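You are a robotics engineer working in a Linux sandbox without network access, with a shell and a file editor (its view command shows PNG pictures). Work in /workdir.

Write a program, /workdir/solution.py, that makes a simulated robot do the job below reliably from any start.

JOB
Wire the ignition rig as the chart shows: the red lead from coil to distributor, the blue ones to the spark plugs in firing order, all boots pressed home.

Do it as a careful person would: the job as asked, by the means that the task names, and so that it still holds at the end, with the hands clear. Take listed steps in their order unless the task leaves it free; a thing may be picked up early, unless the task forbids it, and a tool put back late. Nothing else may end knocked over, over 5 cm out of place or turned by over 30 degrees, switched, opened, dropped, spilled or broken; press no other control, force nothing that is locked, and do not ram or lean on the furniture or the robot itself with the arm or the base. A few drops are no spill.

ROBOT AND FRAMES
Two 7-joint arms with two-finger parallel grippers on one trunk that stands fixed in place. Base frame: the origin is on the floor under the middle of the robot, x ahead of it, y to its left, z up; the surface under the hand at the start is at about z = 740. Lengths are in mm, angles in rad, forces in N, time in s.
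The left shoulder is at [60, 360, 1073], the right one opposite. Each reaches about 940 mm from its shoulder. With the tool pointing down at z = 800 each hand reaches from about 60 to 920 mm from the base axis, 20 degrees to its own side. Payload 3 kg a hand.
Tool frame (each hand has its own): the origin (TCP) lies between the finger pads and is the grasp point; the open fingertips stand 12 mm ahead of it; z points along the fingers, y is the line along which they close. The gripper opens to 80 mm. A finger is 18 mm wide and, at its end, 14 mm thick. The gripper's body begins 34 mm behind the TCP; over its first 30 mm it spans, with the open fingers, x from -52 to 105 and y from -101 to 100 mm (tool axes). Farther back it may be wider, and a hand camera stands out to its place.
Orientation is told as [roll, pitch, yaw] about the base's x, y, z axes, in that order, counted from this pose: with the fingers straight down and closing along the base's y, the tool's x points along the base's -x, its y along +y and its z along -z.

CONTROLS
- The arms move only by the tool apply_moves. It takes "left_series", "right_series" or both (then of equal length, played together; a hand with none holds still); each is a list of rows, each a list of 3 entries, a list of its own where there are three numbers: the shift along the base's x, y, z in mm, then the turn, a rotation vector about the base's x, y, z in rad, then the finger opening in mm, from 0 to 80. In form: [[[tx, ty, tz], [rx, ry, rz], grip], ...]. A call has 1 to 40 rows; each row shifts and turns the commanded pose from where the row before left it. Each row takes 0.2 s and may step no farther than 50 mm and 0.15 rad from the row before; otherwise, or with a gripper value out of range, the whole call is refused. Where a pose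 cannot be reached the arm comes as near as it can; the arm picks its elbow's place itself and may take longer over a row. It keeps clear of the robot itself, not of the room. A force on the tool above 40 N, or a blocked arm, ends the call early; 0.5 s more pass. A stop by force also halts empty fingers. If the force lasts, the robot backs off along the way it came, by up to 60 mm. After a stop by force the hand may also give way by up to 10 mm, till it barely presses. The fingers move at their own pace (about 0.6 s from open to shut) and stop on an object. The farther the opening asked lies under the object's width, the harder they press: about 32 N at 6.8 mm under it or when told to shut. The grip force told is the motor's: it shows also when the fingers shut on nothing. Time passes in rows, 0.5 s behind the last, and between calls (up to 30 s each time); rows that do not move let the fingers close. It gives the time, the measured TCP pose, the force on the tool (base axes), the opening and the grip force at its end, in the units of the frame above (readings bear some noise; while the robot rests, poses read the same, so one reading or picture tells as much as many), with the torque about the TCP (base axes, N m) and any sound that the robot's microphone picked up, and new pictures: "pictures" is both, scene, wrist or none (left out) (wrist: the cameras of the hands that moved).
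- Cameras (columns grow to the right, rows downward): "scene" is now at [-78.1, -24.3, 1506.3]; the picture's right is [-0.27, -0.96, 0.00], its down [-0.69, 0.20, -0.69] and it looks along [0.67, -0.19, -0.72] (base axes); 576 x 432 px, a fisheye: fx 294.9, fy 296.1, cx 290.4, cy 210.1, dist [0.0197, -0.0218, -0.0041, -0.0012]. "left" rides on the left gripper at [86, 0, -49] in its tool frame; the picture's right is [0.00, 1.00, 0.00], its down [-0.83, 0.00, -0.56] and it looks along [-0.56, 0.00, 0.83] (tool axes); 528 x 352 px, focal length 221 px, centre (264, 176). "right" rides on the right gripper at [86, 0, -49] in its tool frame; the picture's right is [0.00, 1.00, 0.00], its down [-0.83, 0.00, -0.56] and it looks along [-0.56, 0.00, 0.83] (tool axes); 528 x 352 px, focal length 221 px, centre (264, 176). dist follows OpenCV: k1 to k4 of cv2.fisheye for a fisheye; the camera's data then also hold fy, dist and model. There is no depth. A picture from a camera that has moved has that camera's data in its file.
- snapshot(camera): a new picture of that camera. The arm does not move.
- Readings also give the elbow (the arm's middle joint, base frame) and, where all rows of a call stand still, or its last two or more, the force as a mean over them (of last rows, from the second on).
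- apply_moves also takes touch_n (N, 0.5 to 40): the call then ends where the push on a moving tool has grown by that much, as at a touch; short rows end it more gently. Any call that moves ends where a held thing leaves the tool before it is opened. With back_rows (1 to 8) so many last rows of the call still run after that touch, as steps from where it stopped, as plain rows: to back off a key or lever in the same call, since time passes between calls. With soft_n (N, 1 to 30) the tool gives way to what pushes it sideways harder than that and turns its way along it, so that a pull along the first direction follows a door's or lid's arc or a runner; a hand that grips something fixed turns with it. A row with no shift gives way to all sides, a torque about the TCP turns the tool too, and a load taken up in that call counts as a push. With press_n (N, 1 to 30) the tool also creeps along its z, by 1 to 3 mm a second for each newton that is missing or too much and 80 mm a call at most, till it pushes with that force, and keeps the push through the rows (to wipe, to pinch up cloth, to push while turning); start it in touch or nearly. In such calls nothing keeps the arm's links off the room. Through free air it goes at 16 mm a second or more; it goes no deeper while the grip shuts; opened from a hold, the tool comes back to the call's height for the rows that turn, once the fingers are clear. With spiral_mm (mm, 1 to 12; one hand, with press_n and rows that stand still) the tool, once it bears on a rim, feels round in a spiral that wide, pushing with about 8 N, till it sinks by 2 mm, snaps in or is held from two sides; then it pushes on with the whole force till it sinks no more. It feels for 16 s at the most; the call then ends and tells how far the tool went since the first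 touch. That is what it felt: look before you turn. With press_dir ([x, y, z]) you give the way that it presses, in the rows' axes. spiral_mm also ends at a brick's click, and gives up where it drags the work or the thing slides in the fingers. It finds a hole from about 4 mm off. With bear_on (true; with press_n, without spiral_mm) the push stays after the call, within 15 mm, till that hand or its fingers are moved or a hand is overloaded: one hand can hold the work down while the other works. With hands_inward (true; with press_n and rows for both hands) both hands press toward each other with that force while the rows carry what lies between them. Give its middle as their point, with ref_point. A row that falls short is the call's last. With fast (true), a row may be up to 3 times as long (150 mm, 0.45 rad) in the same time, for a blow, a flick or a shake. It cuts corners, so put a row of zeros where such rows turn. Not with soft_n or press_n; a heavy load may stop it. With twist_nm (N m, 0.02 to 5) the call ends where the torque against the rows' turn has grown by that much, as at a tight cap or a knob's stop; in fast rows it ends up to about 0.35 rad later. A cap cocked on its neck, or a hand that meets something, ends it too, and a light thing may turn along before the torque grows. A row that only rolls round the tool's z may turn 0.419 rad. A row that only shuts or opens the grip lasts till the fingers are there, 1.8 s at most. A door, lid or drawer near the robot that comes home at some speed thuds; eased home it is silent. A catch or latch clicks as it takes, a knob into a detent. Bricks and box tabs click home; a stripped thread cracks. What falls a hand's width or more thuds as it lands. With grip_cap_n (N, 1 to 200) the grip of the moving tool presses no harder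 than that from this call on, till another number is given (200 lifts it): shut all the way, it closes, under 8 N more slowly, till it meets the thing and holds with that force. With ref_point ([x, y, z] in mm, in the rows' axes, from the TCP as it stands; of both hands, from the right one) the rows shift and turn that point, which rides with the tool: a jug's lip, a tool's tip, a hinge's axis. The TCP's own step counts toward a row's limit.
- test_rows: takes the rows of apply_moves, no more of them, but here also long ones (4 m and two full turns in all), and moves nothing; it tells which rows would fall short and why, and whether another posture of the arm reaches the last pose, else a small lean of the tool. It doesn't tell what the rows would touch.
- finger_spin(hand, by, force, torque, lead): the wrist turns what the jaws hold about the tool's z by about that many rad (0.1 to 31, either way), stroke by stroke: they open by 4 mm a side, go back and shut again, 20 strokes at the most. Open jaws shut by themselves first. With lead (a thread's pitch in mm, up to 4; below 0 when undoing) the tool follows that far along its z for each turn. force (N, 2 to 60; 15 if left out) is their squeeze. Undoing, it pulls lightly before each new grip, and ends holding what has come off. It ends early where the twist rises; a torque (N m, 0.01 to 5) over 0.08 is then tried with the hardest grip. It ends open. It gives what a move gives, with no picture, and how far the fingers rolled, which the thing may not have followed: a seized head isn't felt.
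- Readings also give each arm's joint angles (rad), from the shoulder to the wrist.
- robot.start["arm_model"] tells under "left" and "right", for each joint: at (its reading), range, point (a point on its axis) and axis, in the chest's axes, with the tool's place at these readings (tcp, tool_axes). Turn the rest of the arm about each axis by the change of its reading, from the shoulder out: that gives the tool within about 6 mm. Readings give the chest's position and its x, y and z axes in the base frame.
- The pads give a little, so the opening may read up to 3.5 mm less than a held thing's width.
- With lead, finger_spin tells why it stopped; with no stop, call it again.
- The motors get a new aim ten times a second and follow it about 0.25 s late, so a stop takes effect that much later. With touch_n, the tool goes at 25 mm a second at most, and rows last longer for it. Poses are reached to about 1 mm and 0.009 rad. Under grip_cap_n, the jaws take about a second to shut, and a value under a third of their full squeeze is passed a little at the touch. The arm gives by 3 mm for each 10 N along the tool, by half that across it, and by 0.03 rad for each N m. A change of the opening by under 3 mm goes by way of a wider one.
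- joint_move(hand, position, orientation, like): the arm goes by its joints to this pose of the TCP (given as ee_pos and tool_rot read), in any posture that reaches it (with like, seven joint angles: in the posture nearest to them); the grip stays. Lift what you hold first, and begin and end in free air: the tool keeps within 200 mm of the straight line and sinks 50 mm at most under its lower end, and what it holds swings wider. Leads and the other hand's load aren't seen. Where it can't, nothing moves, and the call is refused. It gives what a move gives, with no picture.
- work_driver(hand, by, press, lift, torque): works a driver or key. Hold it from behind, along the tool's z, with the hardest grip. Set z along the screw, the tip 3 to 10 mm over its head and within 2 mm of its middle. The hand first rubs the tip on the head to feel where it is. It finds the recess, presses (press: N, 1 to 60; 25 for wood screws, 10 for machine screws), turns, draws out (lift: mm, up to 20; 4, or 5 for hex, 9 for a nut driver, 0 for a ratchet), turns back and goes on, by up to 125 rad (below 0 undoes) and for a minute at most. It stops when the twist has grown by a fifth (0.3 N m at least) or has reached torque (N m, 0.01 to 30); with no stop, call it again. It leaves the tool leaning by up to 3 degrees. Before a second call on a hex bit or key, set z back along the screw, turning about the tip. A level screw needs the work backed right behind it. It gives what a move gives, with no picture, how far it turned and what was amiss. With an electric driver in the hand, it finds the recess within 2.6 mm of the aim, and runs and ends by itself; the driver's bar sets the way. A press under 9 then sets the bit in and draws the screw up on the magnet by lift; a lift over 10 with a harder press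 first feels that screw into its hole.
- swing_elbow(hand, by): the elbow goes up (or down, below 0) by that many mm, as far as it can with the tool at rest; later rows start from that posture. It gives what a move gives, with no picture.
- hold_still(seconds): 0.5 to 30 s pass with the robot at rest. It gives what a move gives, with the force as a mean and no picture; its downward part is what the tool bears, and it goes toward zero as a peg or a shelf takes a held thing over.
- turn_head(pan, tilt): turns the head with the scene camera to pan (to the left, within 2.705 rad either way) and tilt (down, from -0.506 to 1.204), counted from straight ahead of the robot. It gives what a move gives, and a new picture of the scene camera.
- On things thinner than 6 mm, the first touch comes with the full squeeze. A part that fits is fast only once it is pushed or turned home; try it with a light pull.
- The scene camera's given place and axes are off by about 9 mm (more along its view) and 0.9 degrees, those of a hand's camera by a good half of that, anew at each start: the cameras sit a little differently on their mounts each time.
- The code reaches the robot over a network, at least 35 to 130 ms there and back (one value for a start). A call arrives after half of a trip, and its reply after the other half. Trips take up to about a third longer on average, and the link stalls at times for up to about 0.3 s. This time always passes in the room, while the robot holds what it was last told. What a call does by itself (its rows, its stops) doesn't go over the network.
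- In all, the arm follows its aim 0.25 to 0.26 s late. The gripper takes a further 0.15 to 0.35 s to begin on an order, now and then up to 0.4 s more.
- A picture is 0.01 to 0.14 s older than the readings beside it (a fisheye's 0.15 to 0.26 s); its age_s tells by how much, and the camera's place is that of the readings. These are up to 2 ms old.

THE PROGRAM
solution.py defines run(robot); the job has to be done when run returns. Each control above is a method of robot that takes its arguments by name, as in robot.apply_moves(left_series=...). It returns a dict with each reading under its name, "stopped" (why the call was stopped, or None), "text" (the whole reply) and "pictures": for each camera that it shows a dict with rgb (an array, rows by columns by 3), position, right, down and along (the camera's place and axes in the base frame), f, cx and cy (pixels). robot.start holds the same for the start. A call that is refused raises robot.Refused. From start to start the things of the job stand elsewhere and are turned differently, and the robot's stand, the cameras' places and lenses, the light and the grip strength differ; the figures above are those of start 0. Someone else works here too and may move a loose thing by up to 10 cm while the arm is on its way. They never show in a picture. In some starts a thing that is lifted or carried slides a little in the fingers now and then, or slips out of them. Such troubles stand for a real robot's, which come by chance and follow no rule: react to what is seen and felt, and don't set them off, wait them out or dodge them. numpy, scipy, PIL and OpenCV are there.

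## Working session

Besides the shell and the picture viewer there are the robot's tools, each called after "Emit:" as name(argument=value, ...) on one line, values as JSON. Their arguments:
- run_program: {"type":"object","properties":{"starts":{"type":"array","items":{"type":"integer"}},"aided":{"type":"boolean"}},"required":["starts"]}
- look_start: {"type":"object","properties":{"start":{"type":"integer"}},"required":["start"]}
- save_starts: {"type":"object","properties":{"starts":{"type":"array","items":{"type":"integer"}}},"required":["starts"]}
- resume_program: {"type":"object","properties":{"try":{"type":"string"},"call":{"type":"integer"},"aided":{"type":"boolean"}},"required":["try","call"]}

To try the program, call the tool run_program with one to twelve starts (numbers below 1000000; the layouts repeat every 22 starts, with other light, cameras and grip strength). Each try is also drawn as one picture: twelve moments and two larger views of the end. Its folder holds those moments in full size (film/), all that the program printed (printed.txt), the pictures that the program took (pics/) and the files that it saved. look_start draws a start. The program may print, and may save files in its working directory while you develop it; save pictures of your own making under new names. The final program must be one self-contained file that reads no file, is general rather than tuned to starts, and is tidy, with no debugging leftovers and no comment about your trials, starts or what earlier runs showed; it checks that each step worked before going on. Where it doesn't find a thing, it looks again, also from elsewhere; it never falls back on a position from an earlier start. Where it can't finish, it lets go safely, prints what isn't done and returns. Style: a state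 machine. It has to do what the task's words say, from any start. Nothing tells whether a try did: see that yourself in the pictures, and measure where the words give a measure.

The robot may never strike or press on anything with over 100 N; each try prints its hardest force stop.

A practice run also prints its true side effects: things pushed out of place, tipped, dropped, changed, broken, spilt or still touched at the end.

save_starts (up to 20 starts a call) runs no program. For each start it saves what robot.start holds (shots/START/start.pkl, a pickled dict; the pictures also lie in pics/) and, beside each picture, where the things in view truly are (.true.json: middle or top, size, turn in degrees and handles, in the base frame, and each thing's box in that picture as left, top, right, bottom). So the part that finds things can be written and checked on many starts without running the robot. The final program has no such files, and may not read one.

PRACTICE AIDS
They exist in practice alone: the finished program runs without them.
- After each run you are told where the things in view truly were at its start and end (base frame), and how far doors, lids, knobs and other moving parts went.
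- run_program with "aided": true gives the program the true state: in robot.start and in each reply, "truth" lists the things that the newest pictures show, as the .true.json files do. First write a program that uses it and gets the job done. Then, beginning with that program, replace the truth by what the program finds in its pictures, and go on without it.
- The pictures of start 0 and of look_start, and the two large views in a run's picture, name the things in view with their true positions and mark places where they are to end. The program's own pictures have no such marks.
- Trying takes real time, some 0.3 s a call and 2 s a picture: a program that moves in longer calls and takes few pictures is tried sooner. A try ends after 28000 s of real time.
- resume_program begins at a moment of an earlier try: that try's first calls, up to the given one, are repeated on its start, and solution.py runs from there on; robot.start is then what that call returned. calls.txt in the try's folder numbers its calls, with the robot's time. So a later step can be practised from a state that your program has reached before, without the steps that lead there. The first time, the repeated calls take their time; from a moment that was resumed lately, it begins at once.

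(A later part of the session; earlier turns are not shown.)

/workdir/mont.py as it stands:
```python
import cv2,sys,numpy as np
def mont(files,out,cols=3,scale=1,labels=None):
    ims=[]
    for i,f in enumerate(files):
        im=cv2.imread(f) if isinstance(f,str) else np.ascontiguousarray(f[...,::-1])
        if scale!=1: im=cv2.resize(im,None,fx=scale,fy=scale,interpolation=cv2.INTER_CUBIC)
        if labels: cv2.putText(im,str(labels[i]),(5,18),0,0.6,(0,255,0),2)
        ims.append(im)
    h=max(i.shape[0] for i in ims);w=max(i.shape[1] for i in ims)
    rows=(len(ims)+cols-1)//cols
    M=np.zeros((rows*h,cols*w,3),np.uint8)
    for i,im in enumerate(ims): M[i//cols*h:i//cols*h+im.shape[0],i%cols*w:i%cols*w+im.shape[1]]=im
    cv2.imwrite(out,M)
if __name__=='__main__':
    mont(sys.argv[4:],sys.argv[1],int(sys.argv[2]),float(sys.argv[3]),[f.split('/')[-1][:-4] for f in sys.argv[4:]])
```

```bash
cd /workdir && wc -l src/*.py dev_hook.py lib.py && cat src/70_job.py
```

```text
  111 src/10_head.py
   81 src/20_kin.py
  201 src/30_things.py
  124 src/40_view.py
  183 src/45_scene.py
  198 src/50_arm.py
  218 src/60_errands.py
  328 src/70_job.py
   73 dev_hook.py
   73 lib.py
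 1590 total


# ---------------------------------------------------------------- the state machine

class State(Enum):
    FIND_RIG = auto()
    READ_CHART = auto()
    SURVEY = auto()
    CHOOSE = auto()
    GRASP = auto()
    CARRY = auto()
    SEAT = auto()
    RELEASE = auto()
    RECOVER = auto()
    DONE = auto()


class Job:
    """Looks at the whole table, does the next errand, and so on until the rig is wired."""

    MOST_SETBACKS, MOST_ERRANDS = 25, 45
    # Places over the table, in the rig's frame, from which it is surveyed: the usual ones, then two more sets.
    OUTLOOKS = [{"left": [(-30, 70), (-290, 190), (-40, 330), (-290, 450), (-10, 560), (-200, 670)],
                 "right": [(-250, 30), (-30, -70), (-260, -250)]},
                {"left": [(-170, 20), (-20, 200), (-220, 350), (-130, 520)], "right": [(-150, -130), (-40, -340)]},
                {"left": [(-300, 80), (-150, 230), (-20, 450)], "right": [(-90, 60), (-300, -110), (-170, -380)]}]

    def __init__(self, robot):
        self.link = Link(robot)
        self.arms = {name: Arm(self.link, name) for name in SIDE}
        self.head = balls(robot.start["pictures"]["scene"]["position"] + 110 * unit(grid(*[(-1, -0.3, 0.3, 1)] * 3)), 0)
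        self.rig = self.scene = self.errand = self.routes = self.held = None
        self.wiring = {"coil": "centre"}  # the tower for each other post, in the order of the work
        self.seated, self.leads, self.last_seen = set(), [], {}
        self.tried, self.misses, self.furthest = Counter(), [], (-1, 0)
        self.setbacks = self.errands = 0

    def run(self):
        state = State.FIND_RIG
        while state is not State.DONE and self.setbacks < self.MOST_SETBACKS + 3:
            try:
                state = getattr(self, state.name.lower())()
            except Setback as setback:
                print("%s: %s" % (state.name.lower(), setback))
                self.setbacks += 1
                state = State.RECOVER
        undone = ["%s to the %s tower" % pair for pair in self.wiring.items() if not self.seated.issuperset(pair)]
        if len(self.wiring) == 1:
            undone.append("the blue leads")
        print("Not done: " + "; ".join(undone) if undone else "All five leads are wired and pressed home.")

    # -- helpers

    def obstacles(self, arm, carried=None):
        parts = [self.head] + [other.balls() for other in self.arms.values() if arm and other is not arm]
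        if self.rig is None:
            return Obstacles(parts, Rig.WALL)
        soft = [lead.balls() for lead in self.leads if carried not in (lead.boot, lead.far_boot)]
        return Obstacles(parts + [self.rig.balls], self.rig.frame.p[1] + Rig.WALL, soft)

    def tour(self, hand, sights):
        """One hand's views for those of the sights (eye, target, roll) that it can get to."""
        arm, views = self.arms[hand], []
        obstacles = self.obstacles(arm)
        if arm.opening < 80:
            arm.grip(80)
        for eye, target, roll in sights:
            try:
                views.append(arm.look(np.array(eye, float), np.array(target, float), obstacles, roll))
            except Setback as setback:
                print("view left out: %s" % setback)
        arm.swing_to(arm.rest, obstacles)
        return views

    def doubt(self, boot, far_boot):
        """How badly it fits with what has been done and seen so far that two boots belong to one lead."""
        if far_boot.post:
            return -100 if self.wiring.get(boot.post) == far_boot.post else 100
        if boot.post in self.last_seen:
            return min(norm(far_boot.middle - self.last_seen[boot.post]) / 5, 8)
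        return 100 if boot is far_boot else 0

    def make_out_leads(self, guess):
        """The leads in the newest survey; with `guess`, also those whose far boot is hidden."""
        scene, rig, leads = self.scene, self.rig, []
        seated = [rig.posts[name].seated() for name in self.seated]
        found = scene.loose_boots(rig, seated)
        for colour, count in (("red", 1), ("blue", 4)):
            boots = [boot for boot, cable in found if cable == colour]
            mine = [boot for boot in seated if (boot.post in ("coil", "centre")) == (colour == "red")]
            boots += [boot for boot in mine if len(boots) + len(mine) <= 2 * count or scene.cable_at(boot)[1] > 0.25]
            near = [boot for boot in boots if (boot.mould is ORANGE if colour == "blue" else boot.post != "centre")]
            far = [boot for boot in boots if boot.mould is BLACK and boot.post != "coil"]
            pairs = sorted(scene.pair_up(colour, near, far, rig.floor, self.doubt), key=lambda pair: pair[1])
            sure = [lead for lead, cost in pairs[:count] if cost < (45 if guess else 22)]
            if guess:
                lone = sorted(set(near) - {lead.boot for lead in sure}, key=lambda boot: boot.post is None)
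                sure += [scene.follow(colour, boot, rig.floor) for boot in lone[:count - len(sure)]]
            leads += sure
        return leads

    def options(self):
        """The errands that would get on with the job, in groups, each group with a cost of its own."""
        errands = Errands(self.rig, self.leads, self.obstacles(None), self.misses)
        name = next(name for name in ("coil", "centre", "plug 2", "plug 4", "plug 3", "plug 1", *self.wiring.values())
                    if name not in self.seated)
        if name in Rig.TOWERS:
            lead = next(lead for lead in self.leads if self.wiring.get(lead.boot.post) == name).reversed()
            return [(0, errands.to_post(lead, name)), (4, errands.to_free_spot(lead))]
        loose = [lead.reversed() if lead.colour == "red" and lead.curl > 0 else lead
                 for lead in self.leads if not lead.posts]
        intrusion = {lead: errands.intrusion(lead.balls()[:, :3]) for lead in loose if lead.colour == "blue"}
        blue = sorted(intrusion, key=lambda lead: lead.boot.middle[1])
        in_the_way = [lead for lead in blue if intrusion[lead] > 0]
        self.note_progress(len(in_the_way))
        # One lead may stay in front of the plugs if it can be taken first, with the red lead wired.
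        first = [lead for lead in in_the_way if not lead.crossed and self.rig.frame.local(lead.boot.middle)[1] > 100
                 and errands.crowding(Hold.on_boot(lead, UPRIGHT)) < 3][-1:]
        to_clear = [lead for lead in in_the_way if lead not in first]
        ready = [lead for lead in loose if lead not in blue] if name == "coil" else first or blue
        groups = [(0.5 * rank, lead, errands.to_side(lead)) for rank, lead in enumerate(to_clear)]
        for rank, lead in enumerate(ready):
            cost = 0.5 * rank + 12 * bool(to_clear) + 6 * (lead.curl > 0)
            groups += [(cost + 12 * lead.crossed, lead, errands.to_post(lead, name)), (cost + 4, lead, errands.to_side(lead))]
        burden = {lead: max((lead.burden(other) for other in loose if other is not lead), default=0) for lead in loose}
        groups += [(5, other, errands.to_side(other)) for other in loose
                   if any(other is not lead and lead.burden(other) > 0.4 for lead in to_clear + ready)]
        groups = [(cost + 7 * burden[lead], group) for cost, lead, group in groups]
        for lead in self.leads:
            x, y, _ = self.rig.frame.local(lead.far_boot.middle)
            if len(lead.posts) == 1 and x > -150 and 100 < y < 320:
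                groups.append((-6, errands.to_free_spot(lead.reversed())))
        return groups

    def note_progress(self, in_the_way):
        """Kinds of errand that were tried cost more, until the job has got further than ever."""
        if (len(self.seated), -in_the_way) > self.furthest:
            self.furthest = len(self.seated), -in_the_way
            self.tried.clear()

    def ranked_options(self):
        """The errands from the cheapest on; a group is only worked out when its turn comes."""
        count = itertools.count()
        queue = sorted((cost, next(count), group) for cost, group in self.options())
        while queue:
            cost, _, entry = heapq.heappop(queue)
            if isinstance(entry, Errand):
                yield entry
            else:
                for errand in entry:
                    heapq.heappush(queue, (cost + errand.cost + 1.5 * self.tried[errand.kind], next(count), errand))

    def check_grip(self, arm):
        hold = self.errand.hold
        size = 2 * (CABLE_RADIUS if hold.back else hold.lead.boot.mould.radius)
        if not size - 2.5 < arm.width < size + 2.5:
            raise Setback("the fingers stand %.1f mm apart, not %.0f" % (arm.width, size))

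    def let_go(self, arm):
        """Opens a hand and draws it out from under the leads that may lie over it."""
        pose = arm.pose
        if arm.opening == 0:
            arm.grip(arm.width + 7)
            arm.shift(-25 * pose.R[:, 2], 3)
        away = 35 * UP - 95 * across(pose.R[:, 2], UP)
        if self.rig and norm(pose.p - self.rig.posts["centre"].tip) < 90:
            away += 0.7 * (10 - self.rig.frame.local(pose.p)[0]) * self.rig.ahead
        arm.withdraw(away, self.obstacles(arm))

    # -- states

    def find_rig(self):
        self.rig = None
        for arm in sorted(self.arms.values(), key=lambda arm: -arm.side * arm.pose.p[1]):
            arm.swing_to(arm.rest, self.obstacles(arm))
        y = (-110, 60, -280)[self.setbacks % 3]
        views = [view for hand, side in SIDE.items() for view in self.tour(
            hand, [((560, y + side * aside, TABLE + 430), (660, y, TABLE + 50), 0) for aside in (170, 30)])]
        place, clear = Scene(views).distributor()
        if clear < 0.4:
            raise Setback("the distributor is not in sight")
        self.rig = Rig(Pose(place, np.eye(3)))
        self.arms["right"].rest[0] = Arm.REST[0] - 0.55 * ramp(-place[1], 40, 210)  # room for the left arm
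        sights = [((-10, 10, 290), (0, 0), 1.6), ((-70, 30, 290), (-60, 40), 1.2), ((0, 80, 290), (0, 0), 0.6),
                  ((-20, 20, 290), (-70, 10), 0), ((-50, 40, 300), (0, 0), -0.9), ((-90, 40, 470), (0, -30), 0),
                  ((-40, 130, 450), (-80, -20), 0.9)]
        for hand, side in SIDE.items():
            views += self.tour(hand, [(place + np.multiply(eye, (1, side, 1)), place + (x, side * y, Rig.TOWER_HEIGHT), roll)
                                      for eye, (x, y), roll in sights])
        for arm in self.arms.values():
            arm.camera.balance(views, place + grid(range(-330, -60, 10), range(-400, 500, 10), [0]))
        corners = place + grid((-40, 40), (-40, 40), [Rig.TOWER_HEIGHT])
        frame, misfit = calibrate([view for view in views if sample(view.unhidden, view.pixels(corners)).all()],
                                  self.rig.frame)
        if misfit > 0.8:
            raise Setback("the towers do not show clearly")
        self.rig = Rig(frame)
        return State.READ_CHART

    def read_chart(self):
        self.wiring.update({"plug 1": "near left", "plug 3": "far left", "plug 4": "far right", "plug 2": "near right"})
        return State.SURVEY

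    def survey(self):
        views, world = [], self.rig.frame.world
        for outlooks in self.OUTLOOKS:
            for hand, places in outlooks.items():
                near_only = not views and self.seated.issuperset(Rig.PLUGS)
                sights = [([x, y, 420], [0.3 * x - 105, y - 90 * SIDE[hand], 0]) for x, y in places if y < 400 or not near_only]
                if "centre" in self.seated and outlooks is self.OUTLOOKS[0]:
                    sights.insert(0, ([0, 200 * SIDE[hand], 300], [-20, 0, 120]))
                views += self.tour(hand, [(world(eye), world(target), 0) for eye, target in sights])
            self.scene = Scene(views)
            leads = self.make_out_leads(guess=outlooks is not self.OUTLOOKS[0])
            if len(leads) == 5:
                self.leads = leads
                self.seated = set().union(*(lead.posts for lead in leads))
                self.last_seen = {lead.boot.post: lead.far_boot.middle for lead in leads if lead.boot.post}
                return State.DONE if len(self.seated) == len(self.rig.posts) else State.CHOOSE
        raise Setback("only %d leads are in sight" % len(leads))

    def choose(self):
        if self.errands >= self.MOST_ERRANDS:
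            return State.DONE
        obstacles = {hand: self.obstacles(arm) for hand, arm in self.arms.items()}
        failures = Counter()
        for errand in self.ranked_options():
            arm, hold, key = self.arms[errand.hand], errand.hold, (errand.hand, id(errand.hold))
            if failures[key] >= 4:
                continue
            ends = [hold.pose] + [leg[-1] for leg in errand.legs]
            if all(len(arm.choices(pose, hold.opening, obstacles[arm.name])[0]) for pose in ends):
                routes = arm.plan([hold.approach()[:3]] + errand.legs, hold.opening, obstacles[arm.name], from_here=False)
                if routes:
                    self.errand, self.routes = errand, routes
                    self.tried[errand.kind] += 1
                    self.errands += 1
                    return State.GRASP
                failures[key] += 1
        raise Setback("no hand can take the next lead")

    def grasp(self):
        arm, hold = self.arms[self.errand.hand], self.errand.hold
        lead = hold.lead
        obstacles = self.obstacles(arm, lead.boot)
        self.misses.append(hold.pose.p)
        arm.grip(hold.opening)
        route, views = self.routes[0], []
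        arm.swing_to(route[0], obstacles)
        for part in (route[:-3], route[-3:]):
            arm.follow(part, obstacles)
            views.append(arm.picture())
        pose, self.held = hold.pose, None
        if hold.back:
            near = lead.path[norm(lead.path - pose.p) < 30]
            if Scene(views[1:]).support(lead.colour, near).mean() < 0.5:
                raise Setback("the cable is no longer where it was")
        else:
            boot, _ = Scene(self.scene.views + views * 2).fit(lead.boot, 2.0)
            if Scene(views[1:]).contrast(boot.mould, boot.mouth[None], boot.axis[None])[0] < 0.25:
                raise Setback("the boot is no longer where it was")
            pose = Hold.on_boot(replace(lead, boot=boot), hold.lean).pose
        arm.place(pose.shifted(UP * 20))
        arm.place(pose)
        if norm(arm.reading("force")) > 14:
            raise Setback("a finger has come down on something")
        arm.grip(0)
        self.check_grip(arm)
        self.misses.pop()
        if not hold.back:
            pose = arm.pose
            self.held = Boot(boot.mould, pose.local(boot.mouth) * [1, 0, 1], unit(boot.axis @ pose.R * [1, 0, 1]))
        return State.CARRY

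    def carry(self):
        arm = self.arms[self.errand.hand]
        obstacles = self.obstacles(arm, self.errand.hold.lead.boot)
        arm.follow(self.routes[1], obstacles)
        self.check_grip(arm)
        if len(self.routes) > 2:
            self.link.call("hold_still", seconds=3.0)  # the hanging lead stops swinging
            arm.follow(self.routes[2], obstacles, stride=2)
            self.check_grip(arm)
        return State.SEAT if self.errand.post else State.RELEASE

    def seat(self):
        """Presses the boot on till it snaps. The cable may have tilted it in the fingers, so several tilts are tried."""
        arm, post = self.arms[self.errand.hand], self.errand.post
        pinch, planned = self.held.behind_mouth(post.mould.hold), self.errand.legs[-1][-1].R
        for tilt in (0.03, 0.17, -0.1):
            tilted = turn([0, tilt, 0])
            mouth, R = pinch + tilted @ (self.held.mouth - pinch), planned @ tilted.T
            if self.obstacles(arm).hand_gap(Pose(post.seated().mouth - R @ mouth, R), arm.width) < 2:
                R = planned
            goal = Pose(post.tip - R @ mouth, R)
            arm.place(goal.shifted(-3 * post.axis))
            reply = arm.shift([0, 0, 0], 5, press_n=22, press_dir=post.axis.tolist(), spiral_mm=5)
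            if "snap" in str(reply.get("heard")):
                self.seated.add(post.name)
                self.note_progress(0)
                return State.RELEASE
            arm.shift(((goal.p - arm.pose.p) @ post.axis - 10) * post.axis, 5)
            self.check_grip(arm)
        raise Setback("the boot does not go home on the %s" % post.name)

    def release(self):
        self.let_go(self.arms[self.errand.hand])
        self.errand = None
        return State.SURVEY

    def recover(self):
        """Takes what a hand still holds back the way it came, lays it down and clears the hands."""
        errand, self.errand = self.errand, None
        if errand:
            arm, hold = self.arms[errand.hand], errand.hold
            if arm.opening == 0 and arm.width > 3 and arm.pose.p[2] > hold.pose.p[2] + 15:
                route = np.vstack(self.routes[1:])
                arm.follow(route[norm(route - arm.q).argmin()::-1], self.obstacles(arm, hold.lead.boot))
                arm.place(hold.pose.shifted(UP * 8))
        for arm in self.arms.values():
            self.let_go(arm)
        if self.setbacks >= self.MOST_SETBACKS:
            return State.DONE
        return State.SURVEY if len(self.wiring) > 1 else State.FIND_RIG


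def run(robot):
    Job(robot).run()
```

```bash
cd /workdir && cat src/60_errands.py
```

```text
# ---------------------------------------------------------------- ways to move a lead

UPRIGHT, LEANING = 0.35, 0.72  # the hand's lean from the boot; towers take the larger one
HANG = np.array([-88.0, 75.0, -335.0])  # from a boot held level to the lead's free end, where it curls to the left
BEND = 225.0  # from the boots to the bend of a lead's loop


@dataclass
class Hold:
    """A way to grip a lead: by its boot, or by the cable some way `back` from where the boot would be held."""
    lead: Lead
    lean: float
    back: float
    pose: Pose
    opening: float

    @classmethod
    def on_boot(cls, lead, lean):
        boot = lead.boot
        pose = Pose(boot.behind_mouth(boot.mould.hold) + UP * 7.5, grip_axes(boot.axis, UP, lean))
        return cls(lead, lean, 0.0, pose.at_height(max(pose.p[2], TABLE + 16)), 2 * boot.mould.radius + 8)

    @classmethod
    def on_cable(cls, lead, index, lean):
        ahead = unit(across(lead.path[index - 2] - lead.path[index + 2], UP))
        pose = Pose(lead.path[index], grip_axes(ahead, UP, lean))
        height = max(pose.p[2] + 6, TABLE + 0.6 + 12 * np.cos(lean) + 9 * abs(np.sin(lean)))
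        mould = lead.boot.mould
        return cls(lead, lean, mould.length - mould.hold + index * Scene.STEP, pose.at_height(height), 19.0)

    def approach(self):
        aslant = self.pose.shifted(-100 * across(self.pose.R[:, 2], UP))
        return [aslant.at_height(CLEAR + 20, 0.7), aslant.shifted(UP * 150, 0.45),
                self.pose.shifted(UP * 45), self.pose.shifted(UP * 8)]

    @property
    def drop(self):
        """How far the lead hangs under the hand."""
        return -HANG[2] - 0.6 * self.back

    def lift(self):
        return self.approach()[2:0:-1]

    def hoist(self, goal, hand):
        """The way on which the lead, hanging free, gets to a pose; a wide turn takes the camera round the outside."""
        top = self.lift()[-1].at_height(TABLE + self.drop + 80, 0.7)
        halfway = top.toward(goal, 0.5)
        if top.gap(goal)[1] > 2 and halfway.R[1, 0] * SIDE[hand] < 0:
            halfway.R = turn(UP * np.pi) @ halfway.R
        return self.lift() + [top, halfway, goal]


@dataclass
class Errand:
    """One pick and place: the hand goes along `legs`, then seats the boot on the post or else lays it down."""
    kind: str
    cost: float
    hand: str
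    hold: Hold
    legs: list
    post: Post = None


class Errands:
    """Thinks up errands for the leads as they lie now."""

    # Where a lead's free end waits (x, and y from its post): apart from the others and from the later arches.
    PARKING = {"coil": (-185, -165), "plug 1": (-215, -180), "plug 2": (-285, -185),
               "plug 3": (-245, -180), "plug 4": (-285, -185)}
    # From which sides a hand can come to a tower, in degrees.
    SIDES = {"centre": (-90, -105), "near left": (90, 105), "far left": (100, 110, 120),
             "far right": (-95, -110), "near right": (-90, -105)}
    LOOP = grid(range(-235, 26, 20), (-42, -14, 14, 42), [0])  # the ground that a lead covers, from between its boots

    def __init__(self, rig, leads, hard, misses):
        self.rig, self.leads, self.hard, self.misses = rig, leads, hard, misses

    def others(self, lead):
        return [other.balls() for other in self.leads if lead.boot not in (other.boot, other.far_boot)]

    def crowding(self, hold, own=True):
        """How far the hand would push into leads on its way to a hold; endless where it would touch the rig."""
        poses = [hold.pose] + subdivide([hold.pose] + hold.approach()[2:0:-1], 20)
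        if min(self.hard.hand_gap(pose, hold.opening) for pose in poses) < 1.5:
            return np.inf
        mine = hold.lead.balls()
        held = norm(mine[:, :3] - hold.pose.p).argmin()
        mine = mine[own & (np.abs(np.arange(len(mine)) - held) > 7)]
        leads = Obstacles(self.others(hold.lead) + [mine], self.hard.wall)
        return max(2 - min(leads.hand_gap(pose, hold.opening) for pose in poses), 0)

    def holds(self, lead, leans=(), indices=(), best=-20):
        """The best holds, each with its cost: on a lead's boot with these leans, or on these points of its cable."""
        on_table = self.rig.frame.local(lead.path)[:, 0] > Rig.NEAR_EDGE - 25
        options = [(0.5 * rank, Hold.on_boot(lead, lean)) for rank, lean in enumerate(leans)]
        options += [(abs(index - best) / 10, Hold.on_cable(lead, index, lean))
                    for index in indices if on_table[index] for lean in (0.05, UPRIGHT)]
        options = [(cost + self.crowding(hold) + sum(3 for miss in self.misses if norm(miss - hold.pose.p) < 10), hold)
                   for cost, hold in options]
        return sorted((option for option in options if np.isfinite(option[0])), key=lambda option: option[0])[:5]

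    def to_post(self, lead, name):
        """Errands that seat the lead's near boot."""
        post = self.rig.posts[name]
        tower = name in self.SIDES
        for cost, hold in self.holds(lead, (LEANING,) if tower else (UPRIGHT, 0.55, LEANING)):
            mouth = hold.pose.local(lead.boot.mouth)
            if tower:
                for rank, degrees in enumerate(self.SIDES[name]):
                    side = self.rig.heading(degrees)
                    R = grip_axes(post.axis, side, hold.lean)
                    legs = self.way_to_tower(hold, Pose(post.tip - R @ mouth, R), side)
                    yield Errand("seat", cost + 0.3 * rank, "left" if degrees > 0 else "right", hold, legs, post)
            else:
                R = grip_axes(post.axis, UP, hold.lean)
                hand, (x, y) = "right" if name == "coil" else "left", self.PARKING[name]
                for short in (0, 25, 50, 100):
                    legs = self.way_to_plug(hand, hold, Pose(post.tip - R @ mouth, R), (x, y + short, 0))
                    yield Errand("seat", cost + short / 35, hand, hold, legs, post)

    def way_to_plug(self, hand, hold, goal, parking):
        """Lifts the lead off the table, sets its free end down where it is to wait, and goes on to the post."""
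        rig, mirror = self.rig, -hold.lead.curl
        row = rig.frame.local(goal.p)[1]

        def at(x, y, z, degrees, slack=0.25):
            return rig.hand((x, row + mirror * y, z), mirror * degrees, hold.lean, slack)

        x, y, z = parking - turn(UP * np.radians(-20)) @ (HANG * (1, -1, 1))
        return [hold.hoist(at(x, y, z + 60, -20), hand),
                [at(x, y, z, -20), at(x, y + 55, z - 110, -20), at(-135, -35, 130, -10, 0),
                 goal.shifted(40 * (UP - rig.ahead)), goal.shifted(-15 * rig.ahead)]]

    def way_to_tower(self, hold, goal, side):
        """Comes to the tower from the side, so that leads over it are nudged away and not trapped under the boot."""
        halfway = hold.pose.toward(goal, 0.5).R
        if hold.lead.colour == "red":
            way = [hold.pose.shifted(UP * 45), Pose(self.rig.frame.world([-150, -170, 150]), halfway, 0.7),
                   goal.shifted(70 * (side + UP - self.rig.ahead), 0.45)]
        elif side[1] > 0:
            way = hold.lift() + [Pose(self.rig.frame.world([-140, 100, 250]), halfway, 0.7),
                                      goal.shifted(60 * side + 100 * UP, 0.25)]
        else:
            way = hold.lift() + [Pose(self.rig.frame.world([-190, -40, 260]), halfway, 0.7),
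                                      goal.shifted(35 * side + 90 * UP - 50 * self.rig.ahead, 0.45)]
        return [way + [goal.shifted(35 * side + 20 * UP), goal.shifted(10 * UP)]]

    def intrusion(self, points):
        """How far points reach into the ground in front of the plugs, over which the wired leads come to lie."""
        x, y, _ = np.moveaxis(self.rig.frame.local(points), -1, 0)
        return (np.interp(x, (-220, -110), (320, 255)) - y).max(-1)

    def slots(self, lead):
        """Free places for a loose lead, each with its cost: for a blue one left of the rig, for the red one right."""
        rig, blue, slots = self.rig, lead.colour == "blue", []
        taken = cKDTree(np.vstack(self.others(lead) + [rig.balls])[:, :2])
        places = rig.frame.world(grid(range(-290, -9, 20), range(355, 660, 15) if blue else range(-340, -239, 20), [0]))
        for degrees in range(0, 181, 30) if blue else (-15, -30):
            R = rig.frame.R @ turn(UP * np.radians(degrees))
            ground = places[:, None] + self.LOOP @ R.T
            x, y, _ = np.moveaxis(rig.frame.local(ground), -1, 0)
            crowded = np.where(self.LOOP[:, 0] > -40, 45, 20) - taken.query(ground[..., :2])[0]
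            costs = 0.15 * crowded.max(1, initial=0) + 0.5 * np.maximum(Rig.NEAR_EDGE - x, y - 675).max(1, initial=0)
            if blue:
                costs += 0.2 * np.maximum(self.intrusion(ground) + 15, 0) - y.min(1) / 150
            else:
                costs += np.hypot(x.mean(1) + 200, y.mean(1) + 240) / 150
            slots += [(costs[i], Pose(places[i], R)) for i in np.argsort(costs)[:5]]
        least = min(cost for cost, _ in slots)
        return [(cost - least, slot) for cost, slot in slots]

    def to_side(self, lead):
        """Errands that lay a loose lead beside the rig. Lifted by its bend, a crossed lead falls open."""
        slots, middle = self.slots(lead), len(lead.path) // 2
        for end in (lead, lead.reversed()):
            by_end = self.holds(end, (UPRIGHT, 0.05, LEANING), range(3, 24, 2))
            by_bend = self.holds(end, (), range(middle - 4, middle + 5, 2), middle)
            for kind, holds, awkward in (("aside", by_end, 1.5 * (end is not lead) + 4 * lead.crossed),
                                         ("aside by the bend", by_bend, 1.0)):
                for (cost, hold), (extra, slot), hand in itertools.product(holds, slots, SIDE):
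                    cost += awkward + extra + 3 * ((lead.colour == "blue") != (hand == "left"))
                    yield Errand(kind, cost, hand, hold, self.way_to_slot(hand, hold, slot))

    @staticmethod
    def way_to_slot(hand, hold, slot):
        """Sets down what hangs from the hand where the boots are to lie, and then the part that is held."""
        lead, curl = hold.lead, hold.lead.curl
        if hold.back > BEND - 40:
            legs = (lead.boot.middle + lead.far_boot.middle) / 2 - hold.pose.p
            down = Pose(slot.world([-BEND, 0, 18]), turn(UP * angle_about(UP, legs, slot.R[:, 0])) @ hold.pose.R)
            over = (-95, 0, hold.drop)
        else:
            down = Pose(slot.world([-hold.back, -38 * curl, 19]), grip_axes(slot.R[:, 0], UP, hold.lean))
            over = (0, 38 * curl, hold.drop) if hold.back else (-15, 40 * curl, 0) - HANG * (1, curl, 1)
        over = Pose(slot.world(over), down.R, 0.25)
        return [hold.hoist(over.shifted(UP * 60, 0.25), hand), [over, down.shifted(UP * 40), down]]

    def to_free_spot(self, lead):
        """Errands that draw the free end of a half-wired lead to where a leaning hand can take its boot."""
        rig, spots = self.rig, []
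        anchor, mirror = rig.frame.local(rig.posts[lead.far_boot.post].tip), lead.curl
        for x, y in grid(range(-235, -59, 25), range(-240, -139, 25)):
            axis = rig.heading(mirror * (0.3 * x - 20))
            place = rig.frame.world([anchor[0] + x, anchor[1] + mirror * y, BLACK.radius])
            boot = Boot(BLACK, place + BLACK.hold * axis, axis)
            there = Hold.on_boot(Lead(lead.colour, boot, lead.far_boot, lead.path), LEANING)
            there.lead, there.opening = lead, there.opening + 20
            spots.append((0.3 * self.crowding(there, own=False) + np.hypot(x, y) / 400, boot))
        spots = sorted(spots, key=lambda option: option[0])[:4]
        for cost, hold in self.holds(lead, (0.05, UPRIGHT), range(3, 38, 2)):
            for extra, boot in spots:
                down = Pose(boot.behind_mouth(BLACK.hold + hold.back) + UP * 14, grip_axes(boot.axis, UP, hold.lean))
                lift = UP * (50 + hold.back / 2)
                for hand in SIDE:
                    yield Errand("draw by cable" if hold.back else "draw", 4 + 0.6 * cost + extra - spots[0][0], hand,
                                 hold, [[hold.pose.shifted(lift), down.shifted(lift), down]])
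```

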